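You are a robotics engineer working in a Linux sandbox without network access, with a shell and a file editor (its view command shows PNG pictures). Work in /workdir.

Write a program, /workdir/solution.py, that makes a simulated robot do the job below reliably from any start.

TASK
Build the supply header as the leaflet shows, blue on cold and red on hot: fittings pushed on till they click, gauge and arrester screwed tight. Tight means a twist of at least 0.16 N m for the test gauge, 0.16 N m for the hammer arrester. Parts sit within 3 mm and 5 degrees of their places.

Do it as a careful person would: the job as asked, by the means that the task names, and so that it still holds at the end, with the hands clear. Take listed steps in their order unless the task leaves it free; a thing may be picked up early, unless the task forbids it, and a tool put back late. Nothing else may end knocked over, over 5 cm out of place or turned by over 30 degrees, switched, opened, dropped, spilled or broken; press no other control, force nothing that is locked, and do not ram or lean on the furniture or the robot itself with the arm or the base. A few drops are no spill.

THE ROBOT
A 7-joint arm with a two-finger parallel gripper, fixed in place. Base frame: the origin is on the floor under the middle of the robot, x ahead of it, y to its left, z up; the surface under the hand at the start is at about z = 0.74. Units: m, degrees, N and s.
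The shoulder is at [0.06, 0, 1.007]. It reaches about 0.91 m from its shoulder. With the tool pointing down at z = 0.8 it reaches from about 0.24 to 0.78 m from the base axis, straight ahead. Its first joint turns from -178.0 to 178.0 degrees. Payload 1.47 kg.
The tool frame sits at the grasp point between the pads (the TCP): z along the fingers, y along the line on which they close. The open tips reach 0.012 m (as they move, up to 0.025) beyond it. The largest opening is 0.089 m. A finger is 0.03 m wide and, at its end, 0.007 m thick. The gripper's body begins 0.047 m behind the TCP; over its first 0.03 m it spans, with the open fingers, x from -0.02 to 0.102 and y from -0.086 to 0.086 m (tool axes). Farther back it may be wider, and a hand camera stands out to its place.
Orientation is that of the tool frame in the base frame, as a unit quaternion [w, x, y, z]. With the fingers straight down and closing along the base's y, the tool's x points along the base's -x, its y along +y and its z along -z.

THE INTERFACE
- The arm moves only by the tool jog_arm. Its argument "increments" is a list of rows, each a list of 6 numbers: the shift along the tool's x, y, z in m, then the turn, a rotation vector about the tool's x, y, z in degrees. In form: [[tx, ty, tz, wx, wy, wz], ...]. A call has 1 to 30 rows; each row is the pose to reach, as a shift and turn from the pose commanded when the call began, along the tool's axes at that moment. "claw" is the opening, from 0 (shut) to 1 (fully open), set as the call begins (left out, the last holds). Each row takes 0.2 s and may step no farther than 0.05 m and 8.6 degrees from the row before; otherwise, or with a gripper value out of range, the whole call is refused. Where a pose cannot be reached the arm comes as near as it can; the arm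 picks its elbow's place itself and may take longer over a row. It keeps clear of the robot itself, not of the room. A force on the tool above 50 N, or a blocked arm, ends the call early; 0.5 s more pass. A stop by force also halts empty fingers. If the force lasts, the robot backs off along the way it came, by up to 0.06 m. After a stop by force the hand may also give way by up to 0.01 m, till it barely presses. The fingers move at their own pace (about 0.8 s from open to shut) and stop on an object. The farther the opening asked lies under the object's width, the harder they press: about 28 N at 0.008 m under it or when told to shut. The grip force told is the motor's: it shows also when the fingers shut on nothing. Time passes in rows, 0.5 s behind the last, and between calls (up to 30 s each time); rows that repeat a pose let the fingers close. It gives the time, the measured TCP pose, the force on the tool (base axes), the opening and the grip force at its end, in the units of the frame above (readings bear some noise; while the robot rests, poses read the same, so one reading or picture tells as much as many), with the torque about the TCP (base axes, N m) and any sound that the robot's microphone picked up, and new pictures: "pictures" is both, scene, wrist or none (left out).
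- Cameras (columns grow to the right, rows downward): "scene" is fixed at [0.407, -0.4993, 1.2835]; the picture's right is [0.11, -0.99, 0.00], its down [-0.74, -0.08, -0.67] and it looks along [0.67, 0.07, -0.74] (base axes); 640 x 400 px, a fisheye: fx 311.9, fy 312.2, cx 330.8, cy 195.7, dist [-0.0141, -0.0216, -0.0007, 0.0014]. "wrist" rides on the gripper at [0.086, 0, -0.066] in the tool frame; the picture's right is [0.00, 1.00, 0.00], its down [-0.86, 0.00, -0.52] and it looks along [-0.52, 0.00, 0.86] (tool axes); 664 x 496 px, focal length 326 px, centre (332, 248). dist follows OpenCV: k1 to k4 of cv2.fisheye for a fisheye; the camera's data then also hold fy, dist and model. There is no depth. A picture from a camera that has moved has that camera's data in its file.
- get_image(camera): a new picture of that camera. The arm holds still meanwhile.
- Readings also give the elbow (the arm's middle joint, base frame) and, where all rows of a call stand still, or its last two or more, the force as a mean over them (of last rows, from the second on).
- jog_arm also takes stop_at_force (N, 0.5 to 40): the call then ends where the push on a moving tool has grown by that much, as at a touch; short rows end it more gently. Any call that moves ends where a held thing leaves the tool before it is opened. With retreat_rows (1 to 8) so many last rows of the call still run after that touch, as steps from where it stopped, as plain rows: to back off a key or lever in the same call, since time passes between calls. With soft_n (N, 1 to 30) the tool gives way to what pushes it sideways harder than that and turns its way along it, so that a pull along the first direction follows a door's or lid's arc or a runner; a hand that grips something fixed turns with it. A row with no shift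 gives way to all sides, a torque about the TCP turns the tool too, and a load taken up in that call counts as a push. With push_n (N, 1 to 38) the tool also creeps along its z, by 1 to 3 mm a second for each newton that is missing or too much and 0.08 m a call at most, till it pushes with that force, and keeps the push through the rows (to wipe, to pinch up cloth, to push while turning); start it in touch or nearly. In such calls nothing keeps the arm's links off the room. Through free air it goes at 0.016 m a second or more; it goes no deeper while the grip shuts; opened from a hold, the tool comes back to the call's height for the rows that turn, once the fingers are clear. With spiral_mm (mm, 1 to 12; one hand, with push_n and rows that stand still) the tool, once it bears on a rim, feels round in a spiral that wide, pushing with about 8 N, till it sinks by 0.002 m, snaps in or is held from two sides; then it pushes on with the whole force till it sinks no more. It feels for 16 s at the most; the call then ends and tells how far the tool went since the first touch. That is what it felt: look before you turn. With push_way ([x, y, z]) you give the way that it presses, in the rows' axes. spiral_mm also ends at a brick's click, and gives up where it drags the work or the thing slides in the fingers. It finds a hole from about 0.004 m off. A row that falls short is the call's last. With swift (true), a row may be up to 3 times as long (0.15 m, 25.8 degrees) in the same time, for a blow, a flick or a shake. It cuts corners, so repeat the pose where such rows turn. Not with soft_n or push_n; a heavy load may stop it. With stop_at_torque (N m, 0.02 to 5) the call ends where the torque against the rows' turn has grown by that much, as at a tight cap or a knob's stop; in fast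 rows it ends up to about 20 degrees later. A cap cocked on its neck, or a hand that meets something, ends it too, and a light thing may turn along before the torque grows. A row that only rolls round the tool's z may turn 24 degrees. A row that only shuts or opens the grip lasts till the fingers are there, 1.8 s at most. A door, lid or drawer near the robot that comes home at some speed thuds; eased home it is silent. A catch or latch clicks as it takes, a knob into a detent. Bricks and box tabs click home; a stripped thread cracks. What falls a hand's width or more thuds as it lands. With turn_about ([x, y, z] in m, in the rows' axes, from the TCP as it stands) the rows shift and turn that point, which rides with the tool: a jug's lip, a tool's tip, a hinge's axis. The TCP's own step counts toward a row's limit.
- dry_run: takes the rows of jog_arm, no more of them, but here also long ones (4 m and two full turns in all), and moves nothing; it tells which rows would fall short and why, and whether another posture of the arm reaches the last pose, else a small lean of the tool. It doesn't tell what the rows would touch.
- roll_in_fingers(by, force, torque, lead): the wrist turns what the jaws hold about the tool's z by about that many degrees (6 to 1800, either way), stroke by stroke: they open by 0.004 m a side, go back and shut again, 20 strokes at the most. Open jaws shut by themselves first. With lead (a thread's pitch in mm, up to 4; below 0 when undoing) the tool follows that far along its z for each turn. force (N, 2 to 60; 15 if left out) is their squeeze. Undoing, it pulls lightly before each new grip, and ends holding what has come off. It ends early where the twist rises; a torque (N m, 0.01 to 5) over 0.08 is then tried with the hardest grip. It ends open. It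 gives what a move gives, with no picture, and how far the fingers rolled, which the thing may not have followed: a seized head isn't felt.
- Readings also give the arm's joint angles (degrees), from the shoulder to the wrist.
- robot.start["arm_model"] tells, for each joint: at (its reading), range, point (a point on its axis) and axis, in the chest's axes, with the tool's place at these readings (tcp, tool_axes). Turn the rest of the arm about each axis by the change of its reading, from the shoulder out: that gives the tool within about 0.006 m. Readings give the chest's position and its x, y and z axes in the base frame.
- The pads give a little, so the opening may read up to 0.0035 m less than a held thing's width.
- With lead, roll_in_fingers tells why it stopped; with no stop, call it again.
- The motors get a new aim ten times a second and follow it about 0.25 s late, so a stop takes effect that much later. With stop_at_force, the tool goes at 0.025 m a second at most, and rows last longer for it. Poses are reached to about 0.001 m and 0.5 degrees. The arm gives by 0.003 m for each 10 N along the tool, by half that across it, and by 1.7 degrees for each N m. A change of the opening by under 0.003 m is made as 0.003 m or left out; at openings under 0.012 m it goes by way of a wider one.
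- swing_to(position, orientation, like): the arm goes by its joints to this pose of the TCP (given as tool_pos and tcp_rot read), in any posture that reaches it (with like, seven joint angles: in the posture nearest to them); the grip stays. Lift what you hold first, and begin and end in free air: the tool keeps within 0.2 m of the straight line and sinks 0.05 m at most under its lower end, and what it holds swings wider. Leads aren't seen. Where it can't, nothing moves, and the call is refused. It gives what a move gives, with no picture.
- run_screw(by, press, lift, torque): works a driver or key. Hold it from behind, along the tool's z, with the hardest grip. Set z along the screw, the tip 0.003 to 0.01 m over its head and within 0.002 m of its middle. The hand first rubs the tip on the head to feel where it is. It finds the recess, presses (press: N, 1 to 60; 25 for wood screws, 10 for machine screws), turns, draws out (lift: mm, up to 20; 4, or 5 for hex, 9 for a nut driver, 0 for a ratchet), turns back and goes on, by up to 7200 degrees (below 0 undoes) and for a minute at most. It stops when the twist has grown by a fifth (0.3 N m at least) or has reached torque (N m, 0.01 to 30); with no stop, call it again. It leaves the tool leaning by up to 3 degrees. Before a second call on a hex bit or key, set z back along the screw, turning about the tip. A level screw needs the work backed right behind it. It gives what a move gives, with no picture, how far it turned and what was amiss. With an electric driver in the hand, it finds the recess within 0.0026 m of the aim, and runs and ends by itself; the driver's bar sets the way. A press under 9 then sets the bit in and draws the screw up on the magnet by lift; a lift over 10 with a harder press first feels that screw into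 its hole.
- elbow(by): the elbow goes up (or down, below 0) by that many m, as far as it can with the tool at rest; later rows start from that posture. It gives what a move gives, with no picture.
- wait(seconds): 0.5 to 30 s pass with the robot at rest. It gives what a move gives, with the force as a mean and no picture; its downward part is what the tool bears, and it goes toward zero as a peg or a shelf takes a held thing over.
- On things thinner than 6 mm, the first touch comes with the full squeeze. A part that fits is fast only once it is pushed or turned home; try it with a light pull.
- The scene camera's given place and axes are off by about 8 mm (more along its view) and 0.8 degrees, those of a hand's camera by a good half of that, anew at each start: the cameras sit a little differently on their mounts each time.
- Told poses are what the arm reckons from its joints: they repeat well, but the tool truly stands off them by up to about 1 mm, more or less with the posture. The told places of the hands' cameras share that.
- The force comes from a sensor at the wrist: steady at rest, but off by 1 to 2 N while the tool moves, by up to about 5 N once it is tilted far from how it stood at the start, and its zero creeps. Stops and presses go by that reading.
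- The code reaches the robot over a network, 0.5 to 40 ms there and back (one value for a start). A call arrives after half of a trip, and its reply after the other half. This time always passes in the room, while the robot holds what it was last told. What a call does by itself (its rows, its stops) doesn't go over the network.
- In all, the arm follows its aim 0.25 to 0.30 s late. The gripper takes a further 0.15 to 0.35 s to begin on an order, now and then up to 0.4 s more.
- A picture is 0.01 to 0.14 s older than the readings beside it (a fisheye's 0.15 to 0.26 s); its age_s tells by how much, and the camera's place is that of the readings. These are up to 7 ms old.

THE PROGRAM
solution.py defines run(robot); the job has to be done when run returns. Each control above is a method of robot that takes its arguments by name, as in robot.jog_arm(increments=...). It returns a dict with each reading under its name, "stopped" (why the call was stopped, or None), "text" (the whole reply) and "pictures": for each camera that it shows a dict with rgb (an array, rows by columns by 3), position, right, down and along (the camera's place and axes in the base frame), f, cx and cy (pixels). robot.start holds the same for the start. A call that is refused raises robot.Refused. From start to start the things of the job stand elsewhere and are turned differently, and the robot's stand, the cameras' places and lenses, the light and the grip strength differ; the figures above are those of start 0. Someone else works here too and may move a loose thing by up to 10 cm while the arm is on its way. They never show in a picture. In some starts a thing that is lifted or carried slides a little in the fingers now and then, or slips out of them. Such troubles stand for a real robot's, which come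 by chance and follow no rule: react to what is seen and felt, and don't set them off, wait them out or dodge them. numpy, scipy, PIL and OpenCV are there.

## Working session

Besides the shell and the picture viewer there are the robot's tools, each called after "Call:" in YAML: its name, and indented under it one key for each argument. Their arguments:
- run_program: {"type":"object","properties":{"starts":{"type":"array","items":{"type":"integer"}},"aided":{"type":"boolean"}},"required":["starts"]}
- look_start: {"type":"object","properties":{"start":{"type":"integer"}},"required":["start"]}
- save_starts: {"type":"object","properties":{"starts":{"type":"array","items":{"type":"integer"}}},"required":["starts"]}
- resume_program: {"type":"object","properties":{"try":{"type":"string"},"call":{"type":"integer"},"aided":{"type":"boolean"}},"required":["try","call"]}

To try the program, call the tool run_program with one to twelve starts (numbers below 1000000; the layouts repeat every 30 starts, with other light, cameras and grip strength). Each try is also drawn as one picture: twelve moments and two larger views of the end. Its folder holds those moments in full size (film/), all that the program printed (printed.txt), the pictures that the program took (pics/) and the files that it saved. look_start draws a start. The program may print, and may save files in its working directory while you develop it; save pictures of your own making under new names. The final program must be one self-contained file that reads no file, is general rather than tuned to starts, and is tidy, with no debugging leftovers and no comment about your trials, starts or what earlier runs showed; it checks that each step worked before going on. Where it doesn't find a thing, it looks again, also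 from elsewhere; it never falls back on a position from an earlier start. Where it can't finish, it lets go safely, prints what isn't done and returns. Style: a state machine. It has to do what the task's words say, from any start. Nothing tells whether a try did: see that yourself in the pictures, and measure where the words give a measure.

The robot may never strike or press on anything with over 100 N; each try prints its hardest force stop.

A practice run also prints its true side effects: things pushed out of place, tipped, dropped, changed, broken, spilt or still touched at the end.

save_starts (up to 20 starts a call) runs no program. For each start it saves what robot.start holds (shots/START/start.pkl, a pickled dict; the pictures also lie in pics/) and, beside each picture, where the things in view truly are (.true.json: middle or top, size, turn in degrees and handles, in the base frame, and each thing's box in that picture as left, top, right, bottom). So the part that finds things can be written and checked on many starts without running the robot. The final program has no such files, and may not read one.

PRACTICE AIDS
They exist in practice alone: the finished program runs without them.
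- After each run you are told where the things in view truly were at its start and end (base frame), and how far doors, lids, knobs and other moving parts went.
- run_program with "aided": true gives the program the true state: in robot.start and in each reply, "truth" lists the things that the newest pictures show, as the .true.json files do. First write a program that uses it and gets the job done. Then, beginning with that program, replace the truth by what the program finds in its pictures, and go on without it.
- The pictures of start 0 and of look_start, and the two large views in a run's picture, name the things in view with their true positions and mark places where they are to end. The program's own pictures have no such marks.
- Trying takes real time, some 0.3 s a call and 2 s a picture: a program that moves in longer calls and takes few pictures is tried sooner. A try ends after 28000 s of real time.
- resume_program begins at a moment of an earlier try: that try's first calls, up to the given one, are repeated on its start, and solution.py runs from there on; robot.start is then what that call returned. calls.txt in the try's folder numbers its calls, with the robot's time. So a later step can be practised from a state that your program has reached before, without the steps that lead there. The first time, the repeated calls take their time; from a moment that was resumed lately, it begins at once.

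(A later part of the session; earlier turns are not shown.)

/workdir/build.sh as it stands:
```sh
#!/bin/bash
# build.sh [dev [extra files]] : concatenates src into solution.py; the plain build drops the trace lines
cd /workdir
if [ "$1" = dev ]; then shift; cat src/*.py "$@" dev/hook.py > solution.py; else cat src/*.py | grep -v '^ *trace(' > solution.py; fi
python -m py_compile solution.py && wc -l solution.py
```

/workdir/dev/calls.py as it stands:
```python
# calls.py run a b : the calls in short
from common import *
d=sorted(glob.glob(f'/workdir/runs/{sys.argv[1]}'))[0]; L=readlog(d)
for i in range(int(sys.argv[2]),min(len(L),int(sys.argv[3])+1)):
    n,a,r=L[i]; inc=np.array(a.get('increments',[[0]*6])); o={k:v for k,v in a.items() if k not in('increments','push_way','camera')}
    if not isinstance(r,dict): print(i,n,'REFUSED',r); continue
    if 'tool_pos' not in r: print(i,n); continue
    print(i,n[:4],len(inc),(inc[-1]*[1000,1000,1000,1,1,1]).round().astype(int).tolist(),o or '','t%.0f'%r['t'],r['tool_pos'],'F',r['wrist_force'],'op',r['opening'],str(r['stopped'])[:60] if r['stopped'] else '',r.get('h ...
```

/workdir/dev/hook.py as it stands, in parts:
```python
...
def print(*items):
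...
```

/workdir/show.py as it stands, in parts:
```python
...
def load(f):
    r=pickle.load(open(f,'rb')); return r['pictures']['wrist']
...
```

Call:
save_starts:
  starts: [220,221,222,223,224,225,226,227,228,229,230,231,232,233,234,235,236,237,238,239]

```text
shots/220: start.pkl, pics/000_scene.true.json, pics/000_wrist.true.json
shots/221: start.pkl, pics/000_scene.true.json, pics/000_wrist.true.json
shots/222: start.pkl, pics/000_scene.true.json, pics/000_wrist.true.json
shots/223: start.pkl, pics/000_scene.true.json, pics/000_wrist.true.json
shots/224: start.pkl, pics/000_scene.true.json, pics/000_wrist.true.json
shots/225: start.pkl, pics/000_scene.true.json, pics/000_wrist.true.json
shots/226: start.pkl, pics/000_scene.true.json, pics/000_wrist.true.json
shots/227: start.pkl, pics/000_scene.true.json, pics/000_wrist.true.json
shots/228: start.pkl, pics/000_scene.true.json, pics/000_wrist.true.json
shots/229: start.pkl, pics/000_scene.true.json, pics/000_wrist.true.json
shots/230: start.pkl, pics/000_scene.true.json, pics/000_wrist.true.json
shots/231: start.pkl, pics/000_scene.true.json, pics/000_wrist.true.json
shots/232: start.pkl, pics/000_scene.true.json, pics/000_wrist.true.json
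shots/233: start.pkl, pics/000_scene.true.json, pics/000_wrist.true.json
shots/234: start.pkl, pics/000_scene.true.json, pics/000_wrist.true.json
shots/235: start.pkl, pics/000_scene.true.json, pics/000_wrist.true.json
shots/236: start.pkl, pics/000_scene.true.json, pics/000_wrist.true.json
shots/237: start.pkl, pics/000_scene.true.json, pics/000_wrist.true.json
shots/238: start.pkl, pics/000_scene.true.json, pics/000_wrist.true.json
shots/239: start.pkl, pics/000_scene.true.json, pics/000_wrist.true.json
```

Call:
save_starts:
  starts: [240,241,242,243,244,245,246,247,248,249,250,251,252,253,254,255,256,257,258,259]

```text
shots/240: start.pkl, pics/000_scene.true.json, pics/000_wrist.true.json
shots/241: start.pkl, pics/000_scene.true.json, pics/000_wrist.true.json
shots/242: start.pkl, pics/000_scene.true.json, pics/000_wrist.true.json
shots/243: start.pkl, pics/000_scene.true.json, pics/000_wrist.true.json
shots/244: start.pkl, pics/000_scene.true.json, pics/000_wrist.true.json
shots/245: start.pkl, pics/000_scene.true.json, pics/000_wrist.true.json
shots/246: start.pkl, pics/000_scene.true.json, pics/000_wrist.true.json
shots/247: start.pkl, pics/000_scene.true.json, pics/000_wrist.true.json
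shots/248: start.pkl, pics/000_scene.true.json, pics/000_wrist.true.json
shots/249: start.pkl, pics/000_scene.true.json, pics/000_wrist.true.json
shots/250: start.pkl, pics/000_scene.true.json, pics/000_wrist.true.json
shots/251: start.pkl, pics/000_scene.true.json, pics/000_wrist.true.json
shots/252: start.pkl, pics/000_scene.true.json, pics/000_wrist.true.json
shots/253: start.pkl, pics/000_scene.true.json, pics/000_wrist.true.json
shots/254: start.pkl, pics/000_scene.true.json, pics/000_wrist.true.json
shots/255: start.pkl, pics/000_scene.true.json, pics/000_wrist.true.json
shots/256: start.pkl, pics/000_scene.true.json, pics/000_wrist.true.json
shots/257: start.pkl, pics/000_scene.true.json, pics/000_wrist.true.json
shots/258: start.pkl, pics/000_scene.true.json, pics/000_wrist.true.json
shots/259: start.pkl, pics/000_scene.true.json, pics/000_wrist.true.json
```

Call:
save_starts:
  starts: [260,261,262,263,264,265,266,267,268,269,270,271,272,273,274,275,276,277,278,279]

```text
shots/260: start.pkl, pics/000_scene.true.json, pics/000_wrist.true.json
shots/261: start.pkl, pics/000_scene.true.json, pics/000_wrist.true.json
shots/262: start.pkl, pics/000_scene.true.json, pics/000_wrist.true.json
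shots/263: start.pkl, pics/000_scene.true.json, pics/000_wrist.true.json
shots/264: start.pkl, pics/000_scene.true.json, pics/000_wrist.true.json
shots/265: start.pkl, pics/000_scene.true.json, pics/000_wrist.true.json
shots/266: start.pkl, pics/000_scene.true.json, pics/000_wrist.true.json
shots/267: start.pkl, pics/000_scene.true.json, pics/000_wrist.true.json
shots/268: start.pkl, pics/000_scene.true.json, pics/000_wrist.true.json
shots/269: start.pkl, pics/000_scene.true.json, pics/000_wrist.true.json
shots/270: start.pkl, pics/000_scene.true.json, pics/000_wrist.true.json
shots/271: start.pkl, pics/000_scene.true.json, pics/000_wrist.true.json
shots/272: start.pkl, pics/000_scene.true.json, pics/000_wrist.true.json
shots/273: start.pkl, pics/000_scene.true.json, pics/000_wrist.true.json
shots/274: start.pkl, pics/000_scene.true.json, pics/000_wrist.true.json
shots/275: start.pkl, pics/000_scene.true.json, pics/000_wrist.true.json
shots/276: start.pkl, pics/000_scene.true.json, pics/000_wrist.true.json
shots/277: start.pkl, pics/000_scene.true.json, pics/000_wrist.true.json
shots/278: start.pkl, pics/000_scene.true.json, pics/000_wrist.true.json
shots/279: start.pkl, pics/000_scene.true.json, pics/000_wrist.true.json
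```

Call:
save_starts:
  starts: [280,281,282,283,284,285,286,287,288,289,290,291,292,293,294,295,296,297,298,114]

```text
shots/280: start.pkl, pics/000_scene.true.json, pics/000_wrist.true.json
shots/281: start.pkl, pics/000_scene.true.json, pics/000_wrist.true.json
shots/282: start.pkl, pics/000_scene.true.json, pics/000_wrist.true.json
shots/283: start.pkl, pics/000_scene.true.json, pics/000_wrist.true.json
shots/284: start.pkl, pics/000_scene.true.json, pics/000_wrist.true.json
shots/285: start.pkl, pics/000_scene.true.json, pics/000_wrist.true.json
shots/286: start.pkl, pics/000_scene.true.json, pics/000_wrist.true.json
shots/287: start.pkl, pics/000_scene.true.json, pics/000_wrist.true.json
shots/288: start.pkl, pics/000_scene.true.json, pics/000_wrist.true.json
shots/289: start.pkl, pics/000_scene.true.json, pics/000_wrist.true.json
shots/290: start.pkl, pics/000_scene.true.json, pics/000_wrist.true.json
shots/291: start.pkl, pics/000_scene.true.json, pics/000_wrist.true.json
shots/292: start.pkl, pics/000_scene.true.json, pics/000_wrist.true.json
shots/293: start.pkl, pics/000_scene.true.json, pics/000_wrist.true.json
shots/294: start.pkl, pics/000_scene.true.json, pics/000_wrist.true.json
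shots/295: start.pkl, pics/000_scene.true.json, pics/000_wrist.true.json
shots/296: start.pkl, pics/000_scene.true.json, pics/000_wrist.true.json
shots/297: start.pkl, pics/000_scene.true.json, pics/000_wrist.true.json
shots/298: start.pkl, pics/000_scene.true.json, pics/000_wrist.true.json
shots/114: start.pkl, pics/000_scene.true.json, pics/000_wrist.true.json
```

```bash
cd /workdir; cat > dev/t52.py <<'EOF'
# camera conditions of the saved starts: table level, cast, grain, sharpness
import pickle,numpy as np,cv2,glob
rows=[]
for d in glob.glob('/workdir/shots/*'):
    n=int(d.split('/')[-1]); rgb=np.asarray(pickle.load(open(d+'/start.pkl','rb'))['pictures']['wrist']['rgb']).astype('f4')
    reg=rgb[20:280]; l=np.log(cv2.GaussianBlur(reg,(0,0),1)+4); m=(np.ptp(l,axis=2)<0.45)&(l.max(2)>3.3)
    med=np.median(reg[m],0); g=reg.mean(2); grain=np.median(abs(g-cv2.GaussianBlur(g,(0,0),1.2))[m])/med[1]
    gm=rgb.mean(2); e1=np.hypot(*np.gradient(cv2.GaussianBlur(gm,(0,0),0.5)))[300:]; e2=np.hypot(*np.gradient(cv2.GaussianBlur(gm,(0,0),2)))[300:]
    rows.append((n,med[1],np.log(med[0]/med[1]),np.log(med[2]/med[1]),grain*100,np.percentile(e1,99.7)/np.percentile(e2,99.7)))
R=np.array(rows)
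for k,name in enumerate(['level','r/g','b/g','grain','sharp'],1):
    o=R[np.argsort(R[:,k])]; print(name,'median %.2f'%np.median(R[:,k]),'low',[(int(r[0]),round(r[k],2)) for r in o[:5]],'high',[(int(r[0]),round(r[k],2)) for r in o[-6:]])
EOF
python dev/t52.py | sed 's/np.float64//g'; cat tmp/normal.txt
```

```text
level median 121.00 low [(273, (91.0)), (258, (93.0)), (219, (98.0)), (213, (100.0)), (16, (101.0))] high [(256, (145.0)), (200, (146.0)), (4, (146.0)), (223, (154.0)), (204, (157.0)), (114, (172.0))]
r/g median -0.01 low [(283, (-0.12)), (1, (-0.11)), (253, (-0.09)), (277, (-0.09)), (23, (-0.08))] high [(278, (0.05)), (222, (0.05)), (214, (0.07)), (236, (0.07)), (294, (0.07)), (219, (0.08))]
b/g median -0.02 low [(219, (-0.11)), (248, (-0.1)), (204, (-0.09)), (236, (-0.09)), (27, (-0.09))] high [(235, (0.09)), (238, (0.09)), (213, (0.1)), (240, (0.1)), (283, (0.1)), (277, (0.16))]
grain median 0.80 low [(290, (0.49)), (204, (0.51)), (234, (0.51)), (0, (0.53)), (26, (0.54))] high [(206, (1.34)), (248, (1.35)), (227, (1.35)), (21, (1.41)), (6, (1.42)), (258, (1.53))]
sharp median 2.46 low [(26, (1.74)), (201, (1.82)), (236, (1.85)), (27, (1.86)), (3, (1.87))] high [(6, (3.27)), (217, (3.3)), (213, (3.32)), (292, (3.34)), (21, (3.41)), (233, (3.48))]
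0 1 True True [-0.7  0.6  0.1] [ 0. -0.  0. -0. -0. -0.] [3.5 1.5] []
1 1 True True [-0.5 -0.5 -0. ] [-0. -0.  0. -0.  0.  0.] [3.  1.5] []
2 1 True True [0.2 1.1 0.1] [ 0.  0. -0.  0. -0. -0.] [3.1 2. ] []
3 1 True True [0.6 0.2 0. ] [-0.  0.  0.  0.  0.  0.] [3.3 1.5] []
4 1 True True [ 1.1 -0.5 -0. ] [-0. -0. -0. -0.  0.  0.] [3.4 2.5] []
5 1 True True [ 0.6 -0.3 -0. ] [-0.  0. -0.  0.  0.  0.] [2.6 1.5] []
6 1 True True [0.4 1.  0. ] [ 0.  0. -0.  0.  0.  0.] [2.2 1.5] []
7 1 True True [ 0.2 -0.2 -0.1] [ 0. -0.  0. -0. -0. -0.] [2.5 1. ] []
8 1 True True [ 0.2 -0.4 -0.1] [-0. -0.  0. -0.  0.  0.] [2.5 1. ] []
9 1 True True [ 0.2 -0.1  0. ] [ 0. -0. -0. -0. -0.  0.] [1.9 1.5] []
10 1 True True [-0.2 -0.8 -0.1] [ 0.  0.  0. -0. -0.  0.] [2.5 1. ] []
11 1 True True [0.7 1.7 0.2] [-0.  0.  0.  0.  0.  0.] [3.3 2.5] []
12 1 True True [-0.1 -0.1 -0. ] [ 0. -0. -0.  0. -0.  0.] [2.1 1.5] []
13 1 True True [0.5 0.1 0. ] [ 0. -0. -0. -0. -0. -0.] [2.2 1. ] []
14 1 True True [-0.8  0.3 -0. ] [ 0. -0. -0. -0. -0. -0.] [2.4 1. ] []
15 1 True True [-0.5 -0.7 -0.1] [-0. -0. -0. -0.  0.  0.] [2.3 1.5] []
16 1 True True [ 1.5 -0.3 -0.1] [-0. -0. -0. -0.  0. -0.] [3.4 2. ] []
17 1 True True [0.1 0.4 0. ] [ 0.  0.  0. -0.  0.  0.] [2.8 1.5] []
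18 1 True True [-0.5  0.6  0.1] [-0. -0.  0. -0.  0.  0.] [2.7 2.5] []
19 1 True True [-0.6 -0.5 -0. ] [-0.  0.  0. -0.  0. -0.] [2.7 1. ] []
20 1 True True [-0.4  0.4  0.1] [ 0.  0. -0.  0. -0. -0.] [2.1 2. ] []
21 1 True True [0.1 0.3 0. ] [-0.  0.  0.  0.  0. -0.] [2.7 2. ] []
22 1 True True [1.9 0.1 0. ] [-0. -0.  0. -0.  0.  0.] [3.6 1. ] []
23 1 True True [0.3 0.7 0.1] [ 0.  0. -0. -0. -0. -0.] [2.3 1. ] []
24 1 True True [ 0.1 -1.2 -0.1] [ 0. -0. -0. -0. -0.  0.] [3.6 2. ] []
25 1 True True [-0.3 -0.2 -0. ] [ 0. -0.  0. -0. -0. -0.] [2.2 1.5] []
26 1 True True [1.2 0.4 0. ] [-0.  0. -0.  0.  0. -0.] [4. 4.] []
27 1 True True [0.2 1.4 0.1] [ 0. -0.  0. -0. -0. -0.] [2.8 1.5] []
28 1 True True [ 0.6 -0.5 -0. ] [-0.  0.  0.  0. -0.  0.] [2.7 1. ] []
29 1 True True [ 0.4 -0.1 -0. ] [ 0.  0.  0.  0. -0.  0.] [2.4 1. ] []
```

```bash
cd /workdir; ./build.sh dev; free -m; df -h /workdir | tail -1
```

```text
1969 solution.py
               total        used        free      shared  buff/cache   available
Mem:            3984         361        3297          13         557        3622
Swap:              0           0           0
/dev/vda        252G  3.8G   78G   5% /
```

Call:
run_program:
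  starts: [114,204,223,273,258,219,277,283,201,236]

```text
start 114: the program ran to its end; ended at 1601 s after 911 calls; force stops 0; side effects: none; picture: runs/038_start114/film.png
truly, at the start (base frame, m): blue shut-off valve middle [0.724, 0.111, 0.751], turned -170.0 degrees; blue shut-off valve middle [0.516, 0.228, 0.771], turned 112.0 degrees; brass end cap middle [0.711, 0.256, 0.754], turned 84.0 degrees; test gauge middle [0.777, 0.328, 0.764], turned 4.0 degrees; red shut-off valve middle [0.802, -0.176, 0.751], turned -49.0 degrees; red pipe tail middle [0.7, -0.21, 0.785], turned -90.0 degrees; brass end cap middle [0.499, 0.081, 0.754], turned -7.0 degrees; red shut-off valve middle [0.647, -0.33, 0.751], turned -141.0 degrees; red pipe tail middle [0.7, -0.16, 0.785], turned -90.0 degrees; brass end cap middle [0.494, -0.165, 0.754], turned -24.0 degrees; brass end cap middle [0.56, -0.151, 0.754], turned -81.0 degrees; hammer arrester middle [0.459, -0.083, 0.754], turned -56.0 degrees
truly, at the end (base frame, m): blue shut-off valve middle [0.643, 0.18, 0.833], turned -91.0 degrees; blue pipe tail middle [0.65, 0.18, 0.884], turned -109.0 degrees; brass end cap middle [0.57, 0.175, 0.816], turned 159.0 degrees; blue shut-off valve middle [0.643, 0.255, 0.833], turned -91.0 degrees; blue pipe tail middle [0.65, 0.255, 0.884], turned -89.0 degrees; brass end cap middle [0.65, 0.255, 0.918], turned -127.0 degrees; brass end cap middle [0.57, 0.1, 0.918], turned 108.0 degrees; test gauge middle [0.65, 0.02, 0.826], turned 119.0 degrees; red shut-off valve middle [0.563, 0.025, 0.833], turned -91.0 degrees; red pipe tail middle [0.57, 0.1, 0.884], turned -74.0 degrees; brass end cap middle [0.65, 0.105, 0.816], turned 6.0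 degrees; red shut-off valve middle [0.563, 0.1, 0.833], turned -91.0 degrees; red pipe tail middle [0.57, 0.025, 0.884], turned -78.0 degrees; brass end cap middle [0.57, 0.025, 0.918], turned -3.0 degrees; brass end cap middle [0.65, 0.18, 0.918], turned -54.0 degrees; hammer arrester middle [0.57, 0.26, 0.853], turned 143.0 degrees
the header is built

start 204: the program ran to its end; ended at 1930 s after 1082 calls; force stops 0; side effects: none; picture: runs/038_start204/film.png
truly, at the start (base frame, m): blue shut-off valve middle [0.724, 0.111, 0.751], turned -170.0 degrees; blue pipe tail middle [0.7, 0.49, 0.785], turned -90.0 degrees; brass end cap middle [0.784, 0.429, 0.754], turned 97.0 degrees; blue shut-off valve middle [0.516, 0.228, 0.771], turned 112.0 degrees; blue pipe tail middle [0.7, 0.44, 0.785], turned -90.0 degrees; brass end cap middle [0.538, 0.438, 0.754], turned -124.0 degrees; brass end cap middle [0.711, 0.256, 0.754], turned 84.0 degrees; test gauge middle [0.777, 0.328, 0.764], turned 4.0 degrees; red shut-off valve middle [0.802, -0.176, 0.751], turned -49.0 degrees; red pipe tail middle [0.7, -0.21, 0.785], turned -90.0 degrees; brass end cap middle [0.499, 0.081, 0.754], turned -7.0 degrees; red shut-off valve middle [0.647, -0.33, 0.751], turned -141.0 degrees; red pipe tail middle [0.7, -0.16, 0.785], turned -90.0 degrees; brass end cap middle [0.494, -0.165, 0.754], turned -24.0 degrees; brass end cap middle [0.56, -0.151, 0.754], turned -81.0 degrees; hammer arrester middle [0.459, -0.083, 0.754], turned -56.0 degrees
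truly, at the end (base frame, m): blue shut-off valve middle [0.643, 0.18, 0.833], turned -89.0 degrees; blue pipe tail middle [0.65, 0.18, 0.884], turned -116.0 degrees; brass end cap middle [0.65, 0.18, 0.918], turned 27.0 degrees; blue shut-off valve middle [0.643, 0.255, 0.833], turned -91.0 degrees; blue pipe tail middle [0.65, 0.255, 0.884], turned -93.0 degrees; brass end cap middle [0.65, 0.255, 0.918], turned -126.0 degrees; brass end cap middle [0.57, 0.175, 0.816], turned 101.0 degrees; test gauge middle [0.65, 0.02, 0.826], turned 126.0 degrees; red shut-off valve middle [0.563, 0.025, 0.833], turned -92.0 degrees; red pipe tail middle [0.57, 0.1, 0.884], turned -78.0 degrees; brass end cap middle [0.65, 0.105, 0.816], turned -8.0 degrees; red shut-off valve middle [0.563, 0.1, 0.833], turned -91.0 degrees; red pipe tail middle [0.57, 0.025, 0.884], turned -86.0 degrees; brass end cap middle [0.57, 0.1, 0.918], turned -7.0 degrees; brass end cap middle [0.57, 0.025, 0.918], turned -68.0 degrees; hammer arrester middle [0.57, 0.26, 0.853], turned -27.0 degrees
the header is built

start 223: the program ran to its end; ended at 2136 s after 1197 calls; force stops 0; side effects: none; picture: runs/038_start223/film.png
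truly, at the start (base frame, m): blue shut-off valve middle [0.485, 0.277, 0.751], turned 157.0 degrees; blue pipe tail middle [0.7, 0.54, 0.785], turned -90.0 degrees; brass end cap middle [0.747, 0.13, 0.754], turned 39.0 degrees; blue shut-off valve middle [0.776, 0.379, 0.751], turned -71.0 degrees; blue pipe tail middle [0.7, 0.49, 0.785], turned -90.0 degrees; brass end cap middle [0.777, 0.057, 0.754], turned -3.0 degrees; brass end cap middle [0.414, 0.325, 0.754], turned -14.0 degrees; test gauge middle [0.358, 0.391, 0.764], turned 82.0 degrees; red shut-off valve middle [0.572, -0.18, 0.751], turned -68.0 degrees; red pipe tail middle [0.7, -0.16, 0.785], turned -90.0 degrees; brass end cap middle [0.469, 0.178, 0.754], turned 140.0 degrees; red shut-off valve middle [0.815, -0.152, 0.751], turned -17.0 degrees; red pipe tail middle [0.7, -0.11, 0.785], turned -90.0 degrees; brass end cap middle [0.38, -0.163, 0.754], turned -47.0 degrees; brass end cap middle [0.71, -0.236, 0.754], turned 149.0 degrees; hammer arrester middle [0.665, -0.023, 0.754], turned -65.0 degrees
truly, at the end (base frame, m): blue shut-off valve middle [0.643, 0.305, 0.833], turned -90.0 degrees; blue pipe tail middle [0.65, 0.23, 0.884], turned -117.0 degrees; brass end cap middle [0.65, 0.155, 0.816], turned 29.0 degrees; blue shut-off valve middle [0.643, 0.23, 0.833], turned -90.0 degrees; blue pipe tail middle [0.65, 0.305, 0.884], turned -101.0 degrees; brass end cap middle [0.65, 0.23, 0.918], turned -18.0 degrees; brass end cap middle [0.65, 0.305, 0.918], turned -38.0 degrees; test gauge middle [0.65, 0.07, 0.826], turned 62.0 degrees; red shut-off valve middle [0.563, 0.075, 0.833], turned -90.0 degrees; red pipe tail middle [0.57, 0.15, 0.884], turned -61.0 degrees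; brass end cap middle [0.57, 0.225, 0.816], turned 99.0 degrees; red shut-off valve middle [0.563, 0.15, 0.833], turned -90.0 degrees; red pipe tail middle [0.57, 0.075, 0.884], turned -89.0 degrees; brass end cap middle [0.57, 0.075, 0.918], turned -21.0 degrees; brass end cap middle [0.57, 0.15, 0.918], turned 172.0 degrees; hammer arrester middle [0.57, 0.31, 0.853], turned -24.0 degrees
the header is built

start 273: the program ran to its end; ended at 1500 s after 832 calls; force stops 0; side effects: none; picture: runs/038_start273/film.png
truly, at the start (base frame, m): blue shut-off valve middle [0.489, 0.39, 0.751], turned 0.0 degrees; blue pipe tail middle [0.7, 0.44, 0.785], turned -90.0 degrees; brass end cap middle [0.718, 0.111, 0.754], turned -11.0 degrees; blue shut-off valve middle [0.596, 0.492, 0.751], turned 90.0 degrees; blue pipe tail middle [0.7, 0.39, 0.785], turned -90.0 degrees; brass end cap middle [0.779, 0.12, 0.754], turned -13.0 degrees; brass end cap middle [0.77, 0.308, 0.754], turned -118.0 degrees; test gauge middle [0.731, 0.192, 0.764], turned 136.0 degrees; red shut-off valve middle [0.515, -0.308, 0.751], turned -156.0 degrees; red pipe tail middle [0.7, -0.26, 0.785], turned -90.0 degrees; brass end cap middle [0.468, -0.139, 0.754], turned -95.0 degrees; red shut-off valve middle [0.737, 0.044, 0.751], turned 57.0 degrees; red pipe tail middle [0.7, -0.21, 0.785], turned -90.0 degrees; brass end cap middle [0.776, -0.322, 0.754], turned -159.0 degrees; brass end cap middle [0.62, -0.329, 0.754], turned -159.0 degrees; hammer arrester middle [0.48, -0.211, 0.754], turned -90.0 degrees
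truly, at the end (base frame, m): blue shut-off valve middle [0.643, 0.205, 0.833], turned -90.0 degrees; blue pipe tail middle [0.65, 0.13, 0.884], turned -105.0 degrees; brass end cap middle [0.65, 0.205, 0.918], turned 1.0 degrees; blue shut-off valve middle [0.643, 0.13, 0.833], turned -90.0 degrees; blue pipe tail middle [0.65, 0.205, 0.884], turned -107.0 degrees; brass end cap middle [0.65, 0.055, 0.816], turned -49.0 degrees; brass end cap middle [0.57, 0.125, 0.816], turned -123.0 degrees; test gauge middle [0.65, -0.03, 0.826], turned -64.0 degrees; red shut-off valve middle [0.563, 0.05, 0.833], turned -90.0 degrees; red pipe tail middle [0.57, 0.05, 0.884], turned -65.0 degrees; brass end cap middle [0.65, 0.13, 0.918], turned -80.0 degrees; red shut-off valve middle [0.563, -0.025, 0.833], turned -90.0 degrees; red pipe tail middle [0.57, -0.025, 0.884], turned -81.0 degrees; brass end cap middle [0.57, 0.05, 0.918], turned -139.0 degrees; brass end cap middle [0.57, -0.025, 0.918], turned -135.0 degrees; hammer arrester middle [0.57, 0.21, 0.853], turned -39.0 degrees
the header is built

start 258: the program ran to its end; ended at 1586 s after 865 calls; force stops 0; side effects: none; picture: runs/038_start258/film.png
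truly, at the start (base frame, m): blue shut-off valve middle [0.736, 0.18, 0.751], turned 71.0 degrees; blue pipe tail middle [0.7, 0.34, 0.785], turned -90.0 degrees; brass end cap middle [0.772, -0.085, 0.754], turned -34.0 degrees; blue shut-off valve middle [0.561, 0.266, 0.751], turned -112.0 degrees; blue pipe tail middle [0.7, 0.29, 0.785], turned -90.0 degrees; brass end cap middle [0.642, 0.37, 0.754], turned 140.0 degrees; brass end cap middle [0.529, 0.427, 0.754], turned 114.0 degrees; test gauge middle [0.466, 0.122, 0.764], turned 57.0 degrees; red shut-off valve middle [0.607, -0.314, 0.751], turned -77.0 degrees; red pipe tail middle [0.7, -0.36, 0.785], turned -90.0 degrees; brass end cap middle [0.451, -0.26, 0.754], turned 97.0 degrees; red shut-off valve middle [0.466, 0.007, 0.751], turned -14.0 degrees; red pipe tail middle [0.7, -0.31, 0.785], turned -90.0 degrees; brass end cap middle [0.594, -0.424, 0.754], turned 44.0 degrees; brass end cap middle [0.471, -0.188, 0.754], turned 108.0 degrees; hammer arrester middle [0.75, -0.205, 0.754], turned 40.0 degrees
truly, at the end (base frame, m): blue shut-off valve middle [0.643, 0.105, 0.833], turned -91.0 degrees; blue pipe tail middle [0.65, 0.03, 0.884], turned -123.0 degrees; brass end cap middle [0.65, -0.045, 0.816], turned -23.0 degrees; blue shut-off valve middle [0.643, 0.03, 0.833], turned -89.0 degrees; blue pipe tail middle [0.65, 0.105, 0.884], turned -102.0 degrees; brass end cap middle [0.65, 0.105, 0.918], turned 140.0 degrees; brass end cap middle [0.57, -0.05, 0.918], turned 83.0 degrees; test gauge middle [0.65, -0.13, 0.826], turned 36.0 degrees; red shut-off valve middle [0.563, -0.05, 0.833], turned -90.0 degrees; red pipe tail middle [0.57, -0.05, 0.884], turned -75.0 degrees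; brass end cap middle [0.65, 0.03, 0.918], turned 119.0 degrees; red shut-off valve middle [0.563, -0.125, 0.833], turned -89.0 degrees; red pipe tail middle [0.57, -0.125, 0.884], turned -78.0 degrees; brass end cap middle [0.57, -0.125, 0.918], turned 63.0 degrees; brass end cap middle [0.57, 0.025, 0.816], turned 124.0 degrees; hammer arrester middle [0.57, 0.11, 0.853], turned -160.0 degrees
the header is built

start 219: the program ran to its end; ended at 1620 s after 902 calls; force stops 0; side effects: none; picture: runs/038_start219/film.png
truly, at the start (base frame, m): blue shut-off valve middle [0.738, -0.009, 0.751], turned -135.0 degrees; blue pipe tail middle [0.7, 0.34, 0.785], turned -90.0 degrees; brass end cap middle [0.533, 0.347, 0.754], turned 49.0 degrees; blue shut-off valve middle [0.398, 0.082, 0.751], turned -103.0 degrees; blue pipe tail middle [0.7, 0.29, 0.785], turned -90.0 degrees; brass end cap middle [0.448, 0.381, 0.754], turned 66.0 degrees; brass end cap middle [0.765, 0.146, 0.754], turned 157.0 degrees; test gauge middle [0.638, 0.407, 0.764], turned 78.0 degrees; red shut-off valve middle [0.485, -0.006, 0.751], turned 97.0 degrees; red pipe tail middle [0.7, -0.36, 0.785], turned -90.0 degrees; brass end cap middle [0.655, -0.204, 0.754], turned -136.0 degrees; red shut-off valve middle [0.752, -0.156, 0.751], turned 54.0 degrees; red pipe tail middle [0.7, -0.31, 0.785], turned -90.0 degrees; brass end cap middle [0.486, -0.243, 0.754], turned 62.0 degrees; brass end cap middle [0.59, -0.276, 0.754], turned 109.0 degrees; hammer arrester middle [0.595, -0.42, 0.754], turned -9.0 degrees
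truly, at the end (base frame, m): blue shut-off valve middle [0.643, 0.105, 0.833], turned -89.0 degrees; blue pipe tail middle [0.65, 0.03, 0.884], turned -124.0 degrees; brass end cap middle [0.65, 0.105, 0.918], turned 37.0 degrees; blue shut-off valve middle [0.643, 0.03, 0.833], turned -90.0 degrees; blue pipe tail middle [0.65, 0.105, 0.884], turned -96.0 degrees; brass end cap middle [0.57, -0.05, 0.918], turned 33.0 degrees; brass end cap middle [0.57, 0.025, 0.816], turned 158.0 degrees; test gauge middle [0.65, -0.13, 0.826], turned 42.0 degrees; red shut-off valve middle [0.563, -0.125, 0.833], turned -90.0 degrees; red pipe tail middle [0.57, -0.05, 0.884], turned -62.0 degrees; brass end cap middle [0.65, -0.045, 0.816], turned -55.0 degrees; red shut-off valve middle [0.563, -0.05, 0.833], turned -90.0 degrees; red pipe tail middle [0.57, -0.125, 0.884], turned -80.0 degrees; brass end cap middle [0.57, -0.125, 0.918], turned 66.0 degrees; brass end cap middle [0.65, 0.03, 0.918], turned 129.0 degrees; hammer arrester middle [0.57, 0.11, 0.853], turned 174.0 degrees
the header is built

start 277: the program ran to its end; ended at 1534 s after 859 calls; force stops 0; side effects: none; picture: runs/038_start277/film.png
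truly, at the start (base frame, m): blue shut-off valve middle [0.719, 0.028, 0.752], turned 175.0 degrees; blue pipe tail middle [0.7, 0.34, 0.785], turned -90.0 degrees; brass end cap middle [0.461, -0.009, 0.754], turned -129.0 degrees; blue shut-off valve middle [0.831, 0.356, 0.751], turned 143.0 degrees; blue pipe tail middle [0.7, 0.29, 0.785], turned -90.0 degrees; brass end cap middle [0.617, 0.231, 0.754], turned -44.0 degrees; brass end cap middle [0.561, 0.304, 0.754], turned 15.0 degrees; test gauge middle [0.509, 0.067, 0.764], turned 42.0 degrees; red shut-off valve middle [0.502, -0.301, 0.751], turned -21.0 degrees; red pipe tail middle [0.7, -0.36, 0.785], turned -90.0 degrees; brass end cap middle [0.744, -0.064, 0.754], turned -169.0 degrees; red shut-off valve middle [0.607, -0.399, 0.751], turned 77.0 degrees; red pipe tail middle [0.7, -0.31, 0.785], turned -90.0 degrees; brass end cap middle [0.812, -0.209, 0.754], turned 34.0 degrees; brass end cap middle [0.617, -0.249, 0.754], turned 43.0 degrees; hammer arrester middle [0.563, -0.278, 0.754], turned -2.0 degrees
truly, at the end (base frame, m): blue shut-off valve middle [0.643, 0.105, 0.833], turned -90.0 degrees; blue pipe tail middle [0.65, 0.03, 0.884], turned -121.0 degrees; brass end cap middle [0.57, 0.025, 0.816], turned -76.0 degrees; blue shut-off valve middle [0.643, 0.03, 0.833], turned -89.0 degrees; blue pipe tail middle [0.65, 0.105, 0.884], turned -104.0 degrees; brass end cap middle [0.65, 0.105, 0.918], turned -54.0 degrees; brass end cap middle [0.57, -0.05, 0.918], turned -15.0 degrees; test gauge middle [0.65, -0.13, 0.826], turned 71.0 degrees; red shut-off valve middle [0.563, -0.125, 0.833], turned -90.0 degrees; red pipe tail middle [0.57, -0.05, 0.884], turned -65.0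 degrees; brass end cap middle [0.65, -0.045, 0.816], turned -133.0 degrees; red shut-off valve middle [0.563, -0.05, 0.833], turned -90.0 degrees; red pipe tail middle [0.57, -0.125, 0.884], turned -83.0 degrees; brass end cap middle [0.57, -0.125, 0.918], turned 29.0 degrees; brass end cap middle [0.65, 0.03, 0.918], turned 68.0 degrees; hammer arrester middle [0.57, 0.11, 0.853], turned -173.0 degrees
the header is built

start 283: the program ran to its end; ended at 1716 s after 963 calls; force stops 0; side effects: none; picture: runs/038_start283/film.png
truly, at the start (base frame, m): blue shut-off valve middle [0.485, 0.277, 0.751], turned 157.0 degrees; blue pipe tail middle [0.7, 0.54, 0.785], turned -90.0 degrees; brass end cap middle [0.747, 0.13, 0.754], turned 39.0 degrees; blue shut-off valve middle [0.776, 0.379, 0.751], turned -71.0 degrees; blue pipe tail middle [0.7, 0.49, 0.785], turned -90.0 degrees; brass end cap middle [0.777, 0.057, 0.754], turned -3.0 degrees; brass end cap middle [0.414, 0.325, 0.754], turned -14.0 degrees; test gauge middle [0.358, 0.391, 0.764], turned 82.0 degrees; red shut-off valve middle [0.572, -0.18, 0.751], turned -68.0 degrees; red pipe tail middle [0.7, -0.16, 0.785], turned -90.0 degrees; brass end cap middle [0.469, 0.178, 0.754], turned 140.0 degrees; red shut-off valve middle [0.815, -0.152, 0.751], turned -17.0 degrees; red pipe tail middle [0.7, -0.11, 0.785], turned -90.0 degrees; brass end cap middle [0.38, -0.163, 0.754], turned -47.0 degrees; brass end cap middle [0.71, -0.236, 0.754], turned 149.0 degrees; hammer arrester middle [0.665, -0.023, 0.754], turned -65.0 degrees
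truly, at the end (base frame, m): blue shut-off valve middle [0.643, 0.305, 0.833], turned -90.0 degrees; blue pipe tail middle [0.65, 0.23, 0.884], turned -119.0 degrees; brass end cap middle [0.65, 0.155, 0.816], turned 39.0 degrees; blue shut-off valve middle [0.643, 0.23, 0.833], turned -90.0 degrees; blue pipe tail middle [0.65, 0.305, 0.884], turned -100.0 degrees; brass end cap middle [0.65, 0.23, 0.918], turned -17.0 degrees; brass end cap middle [0.65, 0.305, 0.918], turned -30.0 degrees; test gauge middle [0.65, 0.07, 0.826], turned -24.0 degrees; red shut-off valve middle [0.563, 0.075, 0.833], turned -90.0 degrees; red pipe tail middle [0.57, 0.15, 0.884], turned -66.0 degrees; brass end cap middle [0.57, 0.225, 0.816], turned 67.0 degrees; red shut-off valve middle [0.563, 0.15, 0.833], turned -90.0 degrees; red pipe tail middle [0.57, 0.075, 0.884], turned -79.0 degrees; brass end cap middle [0.57, 0.075, 0.918], turned -22.0 degrees; brass end cap middle [0.57, 0.15, 0.918], turned 173.0 degrees; hammer arrester middle [0.57, 0.31, 0.853], turned -24.0 degrees
the header is built

start 201: the program ran to its end; ended at 1829 s after 1030 calls; force stops 0; side effects: none; picture: runs/038_start201/film.png
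truly, at the start (base frame, m): blue shut-off valve middle [0.493, 0.082, 0.751], turned 3.0 degrees; blue pipe tail middle [0.7, 0.49, 0.785], turned -90.0 degrees; brass end cap middle [0.45, 0.145, 0.754], turned -6.0 degrees; blue shut-off valve middle [0.724, 0.218, 0.751], turned 134.0 degrees; blue pipe tail middle [0.7, 0.44, 0.785], turned -90.0 degrees; brass end cap middle [0.603, 0.489, 0.754], turned 30.0 degrees; brass end cap middle [0.455, 0.198, 0.754], turned 54.0 degrees; test gauge middle [0.747, 0.36, 0.764], turned -156.0 degrees; red shut-off valve middle [0.557, -0.095, 0.751], turned 174.0 degrees; red pipe tail middle [0.7, -0.21, 0.785], turned -90.0 degrees; brass end cap middle [0.614, -0.11, 0.754], turned 3.0 degrees; red shut-off valve middle [0.504, -0.258, 0.751], turned 55.0 degrees; red pipe tail middle [0.7, -0.16, 0.785], turned -90.0 degrees; brass end cap middle [0.38, -0.111, 0.754], turned 177.0 degrees; brass end cap middle [0.773, -0.251, 0.754], turned -13.0 degrees; hammer arrester middle [0.749, 0.098, 0.754], turned -46.0 degrees
truly, at the end (base frame, m): blue shut-off valve middle [0.643, 0.18, 0.833], turned -89.0 degrees; blue pipe tail middle [0.65, 0.18, 0.884], turned -112.0 degrees; brass end cap middle [0.65, 0.105, 0.816], turned -31.0 degrees; blue shut-off valve middle [0.643, 0.255, 0.833], turned -90.0 degrees; blue pipe tail middle [0.65, 0.255, 0.884], turned -94.0 degrees; brass end cap middle [0.65, 0.255, 0.918], turned 26.0 degrees; brass end cap middle [0.57, 0.175, 0.816], turned -8.0 degrees; test gauge middle [0.65, 0.02, 0.826], turned -57.0 degrees; red shut-off valve middle [0.563, 0.025, 0.833], turned -91.0 degrees; red pipe tail middle [0.57, 0.1, 0.884], turned -71.0 degrees; brass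 end cap middle [0.65, 0.18, 0.918], turned 26.0 degrees; red shut-off valve middle [0.563, 0.1, 0.833], turned -89.0 degrees; red pipe tail middle [0.57, 0.025, 0.884], turned -90.0 degrees; brass end cap middle [0.57, 0.025, 0.918], turned -170.0 degrees; brass end cap middle [0.57, 0.1, 0.918], turned 14.0 degrees; hammer arrester middle [0.57, 0.26, 0.853], turned 28.0 degrees
the header is built

start 236: the program ran to its end; ended at 1577 s after 849 calls; force stops 0; side effects: none; picture: runs/038_start236/film.png
truly, at the start (base frame, m): blue shut-off valve middle [0.85, 0.329, 0.751], turned -108.0 degrees; blue pipe tail middle [0.7, 0.34, 0.785], turned -90.0 degrees; brass end cap middle [0.773, 0.173, 0.754], turned 108.0 degrees; blue shut-off valve middle [0.472, 0.075, 0.751], turned -135.0 degrees; blue pipe tail middle [0.7, 0.29, 0.785], turned -90.0 degrees; brass end cap middle [0.487, 0.22, 0.754], turned 80.0 degrees; brass end cap middle [0.511, 0.438, 0.754], turned 142.0 degrees; test gauge middle [0.736, 0.088, 0.764], turned 43.0 degrees; red shut-off valve middle [0.598, -0.283, 0.751], turned 71.0 degrees; red pipe tail middle [0.7, -0.36, 0.785], turned -90.0 degrees; brass end cap middle [0.745, -0.154, 0.754], turned 14.0 degrees; red shut-off valve middle [0.504, -0.258, 0.751], turned -143.0 degrees; red pipe tail middle [0.7, -0.31, 0.785], turned -90.0 degrees; brass end cap middle [0.39, -0.252, 0.754], turned -15.0 degrees; brass end cap middle [0.539, -0.432, 0.754], turned 141.0 degrees; hammer arrester middle [0.471, -0.079, 0.754], turned 177.0 degrees
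truly, at the end (base frame, m): blue shut-off valve middle [0.643, 0.03, 0.833], turned -89.0 degrees; blue pipe tail middle [0.65, 0.03, 0.884], turned -115.0 degrees; brass end cap middle [0.65, 0.105, 0.918], turned 115.0 degrees; blue shut-off valve middle [0.643, 0.105, 0.833], turned -89.0 degrees; blue pipe tail middle [0.65, 0.105, 0.884], turned -109.0 degrees; brass end cap middle [0.57, 0.025, 0.816], turned 56.0 degrees; brass end cap middle [0.57, -0.05, 0.918], turned 108.0 degrees; test gauge middle [0.65, -0.13, 0.826], turned 66.0 degrees; red shut-off valve middle [0.563, -0.05, 0.833], turned -91.0 degrees; red pipe tail middle [0.57, -0.05, 0.884], turned -59.0 degrees; brass end cap middle [0.65, -0.045, 0.816], turned -21.0 degrees; red shut-off valve middle [0.563, -0.125, 0.833], turned -89.0 degrees; red pipe tail middle [0.57, -0.125, 0.884], turned -73.0 degrees; brass end cap middle [0.65, 0.03, 0.918], turned 22.0 degrees; brass end cap middle [0.57, -0.125, 0.918], turned 157.0 degrees; hammer arrester middle [0.57, 0.11, 0.853], turned -173.0 degrees
the header is built
```

```bash
cd /workdir; ls runs | tail -12; for d in runs/038_*; do echo "== $d"; grep '##' $d/trace.txt | grep -v ' is on$' | cut -c1-170; done
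```

```text
031_start119
032_start119
038_start114
038_start201
038_start204
038_start219
038_start223
038_start236
038_start258
038_start273
038_start277
038_start283
== runs/038_start114
[41] ## found 16 parts
[129] ## the jaws didn't close squarely on the hammer arrester
[171] ## the hammer arrester is not as it was
[911] ## the header is built
== runs/038_start201
[42] ## found 16 parts
[163] ## stopped in row 6: the held thing left the tool; the commanded pose is now the measured one
[437] ## the blue valve or a part near it has been moved
[1030] ## the header is built
== runs/038_start204
[43] ## found 16 parts
[165] ## the part has left the fingers
[209] ## stopped in row 1: the held thing left the tool; the commanded pose is now the measured one
[614] ## stopped in row 8: the held thing left the tool; the commanded pose is now the measured one
[1082] ## the header is built
== runs/038_start219
[40] ## found 16 parts
[46] ## the hammer arrester or a part near it has been moved
[902] ## the header is built
== runs/038_start223
[41] ## found 16 parts
[106] ## the part has left the fingers
[253] ## the part has left the fingers
[304] ## the part has left the fingers
[459] ## the part has left the fingers
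[624] ## the part has left the fingers
[1197] ## the header is built
== runs/038_start236
[45] ## found 16 parts
[312] ## the blue valve is not as it was
[318] ## the blue valve is not as it was
[849] ## the header is built
== runs/038_start258
[41] ## found 16 parts
[164] ## the jaws didn't close squarely on the end cap
[865] ## the header is built
== runs/038_start273
[40] ## found 16 parts
[832] ## the header is built
== runs/038_start277
[40] ## found 16 parts
[859] ## the header is built
== runs/038_start283
[43] ## found 16 parts
[130] ## the test gauge or a part near it has been moved
[963] ## the header is built
```

```bash
cd /workdir/dev; export OMP_NUM_THREADS=1 OPENBLAS_NUM_THREADS=1; awk -F'[][]' '$2>=100 && $2<=200' ../runs/038_start114/trace.txt | cut -c1-170 | head -40; echo; python calls.py 038_start114 122 131 | cut -c1-200; echo; awk -F'[][]' '$2>=150 && $2<=200' ../runs/038_start258/trace.txt | cut -c1-170 | head -24; python calls.py 038_start258 157 166 | cut -c1-200; echo; grep -h ' roll ' ../runs/038_*/trace.txt | cut -d' ' -f4- | sort | uniq -c | cut -c1-220
```

```text
[100] confirm 0.64 0.29
[100] see blue valve [1.0, 0.2, 0.0, -0.0, 0.0, -0.3] shift 12.0mm
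[105] grip 25.9mm 26.0mm 0.26 [0.2, 0.1, 0.6]
[112] fits 0.73 [-0.1, 0.0, 0.9, 0.0, 0.6, 0.5]
[116] down [-0.1, 0.1, -0.5] [-0.3, -0.1, 0.2]
[124] confirm 0.70 0.76
[124] see hammer arrester [-0.3, 0.2, 0.2, 0.2, 0.0, 0.3] shift 12.0mm
[129] grip 0.0mm 29.0mm 29.71 [0.2, 0.3, -0.2]
[129] ## the jaws didn't close squarely on the hammer arrester
[166] free [0.3, 0.3, -1.9, -0.8, 0.8, 2.1] [0.4, -0.0, 0.8] 90.54
[166] inspect hammer arrester [0.4, -0.0, 0.8] 90.00 4 ('hammer arrester', array([ 0.4307, -0.0323,  0.7546]), 90)
[166] around []
[171] confirm 0.61 0.76
[171] see hammer arrester [0.2, -0.2, -0.1, 0.2, -0.0, 0.3] shift 12.0mm
[171] ## the hammer arrester is not as it was
[176] confirm 0.59 0.62
[176] see hammer arrester [0.1, 0.2, -0.1, -0.1, 0.0, -0.1] shift 12.0mm
[181] grip 28.5mm 29.0mm 30.37 [-0.1, -0.1, 0.5]
[189] fits 0.38 [-1.4, 0.4, 0.5, 0.0, 0.6, -0.0]
[189] fits 0.41 [0.2, 0.4, 28.1, -0.0, 22.7, 0.0]
[193] down [-0.2, 0.0, -0.7] [0.0, 0.1, 0.7]

122 jog_ 1 [1, 0, 0, 0, 0, 0]  t186 [0.464, -0.0807, 0.8453] F [0.0, 0.0, 0.2] op 0.0381   
123 jog_ 1 [0, 0, 0, 0, 0, 0] {'claw': 0.4606741573033708} t188 [0.464, -0.0807, 0.8453] F [0.1, -0.2, -0.4] op 0.0411   
124 get_image
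125 jog_ 6 [42, 0, 11, 0, -30, 0]  t190 [0.4292, -0.1044, 0.8339] F [0.2, 0.1, 0.0] op 0.0411   
126 jog_ 18 [0, 0, 70, 0, 0, 0] {'stop_at_force': 7} t194 [0.4582, -0.085, 0.7739] F [-0.1, 0.1, -0.3] op 0.0411   
127 jog_ 1 [0, 0, 0, 0, 0, 0]  t195 [0.458, -0.0842, 0.7735] F [0.3, 0.1, -0.4] op 0.0411   
128 jog_ 1 [0, 0, 0, 0, 0, 0]  t195 [0.4579, -0.0851, 0.7736] F [0.2, 0.1, -0.2] op 0.0411   
129 jog_ 1 [0, 0, 0, 0, 0, 0] {'claw': 0.0} t197 [0.4579, -0.0852, 0.7736] F [0.2, 0.3, -0.2] op 0.0   
130 wait 1 [0, 0, 0, 0, 0, 0] {'seconds': 2} t200 [0.4579, -0.0852, 0.7736] F [0.1, -0.1, 0.1] op 0.0   
131 jog_ 8 [0, 0, -70, 0, 0, 0]  t202 [0.4286, -0.1048, 0.8336] F [0.2, 0.1, -0.2] op 0.0   

[153] top -0.2mm 0.0mm [-0.6, 0.3, 0.4]
[154] ## 2: the test gauge is on
[159] confirm 0.92 0.86
[159] see end cap [-1.6, -0.2, -0.4, 0.0, -0.0, -0.0] mount 12.0mm
[164] grip 0.0mm 26.0mm 15.05 [-0.1, 0.7, 0.2]
[164] ## the jaws didn't close squarely on the end cap
157 jog_ 1 [0, 0, 0, 0, 0, 0]  t448 [0.7518, -0.0807, 0.8448] F [0.1, 0.5, 0.0] op 0.0   
158 jog_ 1 [0, 0, 0, 0, 0, 0] {'claw': 0.42696629213483145} t450 [0.7517, -0.0807, 0.8448] F [0.1, 0.7, -0.1] op 0.0381   
159 get_image
160 jog_ 1 [-1, 0, 0, 0, 0, 0]  t451 [0.7512, -0.0797, 0.8451] F [-0.1, 0.3, -0.1] op 0.0381   
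161 jog_ 18 [-1, 1, 70, 0, 0, 0] {'stop_at_force': 7} t455 [0.7675, -0.0855, 0.7769] F [-0.3, 0.7, 0.1] op 0.0381   
162 jog_ 1 [0, -1, 0, 0, 0, 0]  t456 [0.7682, -0.0846, 0.7766] F [0.5, 0.6, 0.1] op 0.0381   
163 jog_ 1 [0, 0, 0, 0, 0, 0]  t457 [0.7675, -0.0848, 0.777] F [-0.2, 0.7, 0.2] op 0.0381   
164 jog_ 1 [0, 0, 0, 0, 0, 0] {'claw': 0.0} t458 [0.7675, -0.0848, 0.777] F [-0.1, 0.7, 0.2] op 0.0   
165 wait 1 [0, 0, 0, 0, 0, 0] {'seconds': 2} t461 [0.7675, -0.0848, 0.777] F [-0.1, 0.7, 0.2] op 0.0   
166 jog_ 8 [0, 0, -70, 0, 0, 0]  t463 [0.75, -0.0798, 0.8446] F [0.1, 0.9, -0.3] op 0.0   

     20 None
     20 the twist at the wrist rose to the torque asked for
```

```bash
cd /workdir; ./build.sh; cp solution.py tmp/solution_final_c.py; rm -rf tmp/src_final_c; cp -r src tmp/src_final_c; awk 'length>120' solution.py | wc -l; grep -n 'trace\|pickle\|open(\|truth\|TODO' solution.py; sed -n 1,32p solution.py; grep -n '#' solution.py | cut -c1-150 | head -70
```

```text
1868 solution.py
0
"""Builds the supply header: finds the parts with the wrist camera, stands up those that lie,
sets each on its seat in the leaflet's order, and screws it tight or presses it till it clicks."""
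from contextlib import suppress
from dataclasses import dataclass
from functools import cache

import cv2
import numpy as np
from scipy.spatial.transform import Rotation

MM = 0.001
TABLE_Z = 0.74
X, Y, Z = np.eye(3)


# ---------------------------------------------------------------- poses (4 x 4, singly or stacked)

def shift(*offset):
    offset = np.asarray(offset[0] if len(offset) == 1 else offset, float)
    pose = np.tile(np.eye(4), offset.shape[:-1] + (1, 1))
    pose[..., :3, 3] = offset
    return pose


def turn(axis, degrees=1.0):
    """Turn about axis by degrees times the axis' length."""
    vector = np.asarray(degrees, float)[..., None] * np.asarray(axis, float)
    pose = np.tile(np.eye(4), vector.shape[:-1] + (1, 1))
    matrices = Rotation.from_rotvec(vector.reshape(-1, 3), degrees=True).as_matrix()
    pose[..., :3, :3] = matrices.reshape(vector.shape[:-1] + (3, 3))
    return pose

16:# ---------------------------------------------------------------- poses (4 x 4, singly or stacked)
84:# ---------------------------------------------------------------- shapes
234:# ---------------------------------------------------------------- the things of the job
235:# A part's frame lies in the middle of its lower end, z up its axis, a valve's lever towards x.
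236:# The board's frame lies on the table under its middle, x from the hot pipe to the cold one.
303:    colour: int              # what shows most of it
304:    span: tuple              # the stretch of its axis that the fingers can hold
305:    lever: float = 0.0       # how far the lever stands out beyond the body
306:    lead: float = 0.0        # pitch in mm if it is screwed on
368:    depth: float = 0.018     # how far it goes down from the rim that it first meets
383:# ---------------------------------------------------------------- seeing
385:# Colours relative to the table's grey: log red/green, log blue/green, their spread along and
386:# across that hue, log brightness and its spread.
533:        chances[DARK] += 0.85 * chances[GREY]        # well lit, a dark thing is as grey as the table
703:# ---------------------------------------------------------------- what is known of the table
784:        self.mount = np.eye(4)       # how the camera sits off its told place
787:        self.props = []              # leaflet and racks
789:        self.misses = []             # poses of the tool at which a grip has failed
790:        self.doubts = []             # places at which a look from near by didn't bear out a part
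902:# ---------------------------------------------------------------- the arm's reach and bulk
910:# The hand and its camera, with the room that they pass through in backing off from a grip.
1035:# ---------------------------------------------------------------- choosing grips
1037:SLACK = 0.012        # how much wider than a part the jaws open to take it or let it go
1038:STAND_OFF = 0.07     # how far back from a grip the hand looks at the part
1075:    cost += 100 * np.maximum(kind.radius - 0.012 - depth, 0)      # a thick part is to sit deep
1174:    in_doubt: bool = False       # whether the part is to be looked at afresh once it is down
1325:# ---------------------------------------------------------------- moving
1340:        self.clicks = 0              # fittings heard to snap on, less those heard to pop off
1464:# ---------------------------------------------------------------- the job
1466:TWIST = 0.25         # N m, a safe step over the 0.16 that count as tight
1467:HOVER = 0.028        # how high a part waits over the rim or table that it is to meet
1468:MOST_EFFORTS = 24    # moves and setbacks for any one seat
1489:        self.move = None             # the move under way
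1490:        self.grip = None             # the tool's pose in the frame of the part that it holds
1491:        self.proud = 0.0             # how far the part on the present seat is over its seated height
1492:        self.tight = False           # whether it has been screwed tight
1493:        self.last_place = None       # where the part of the last move was last known to be
1494:        self.favourite = None        # the part to go on with
1495:        self.to_park = []            # places of parts to be taken out of the header's way
1560:    # -- getting to know the table
1621:    # -- taking a part
1714:    # -- mounting it
1815:    # -- what goes wrong, and the end
```

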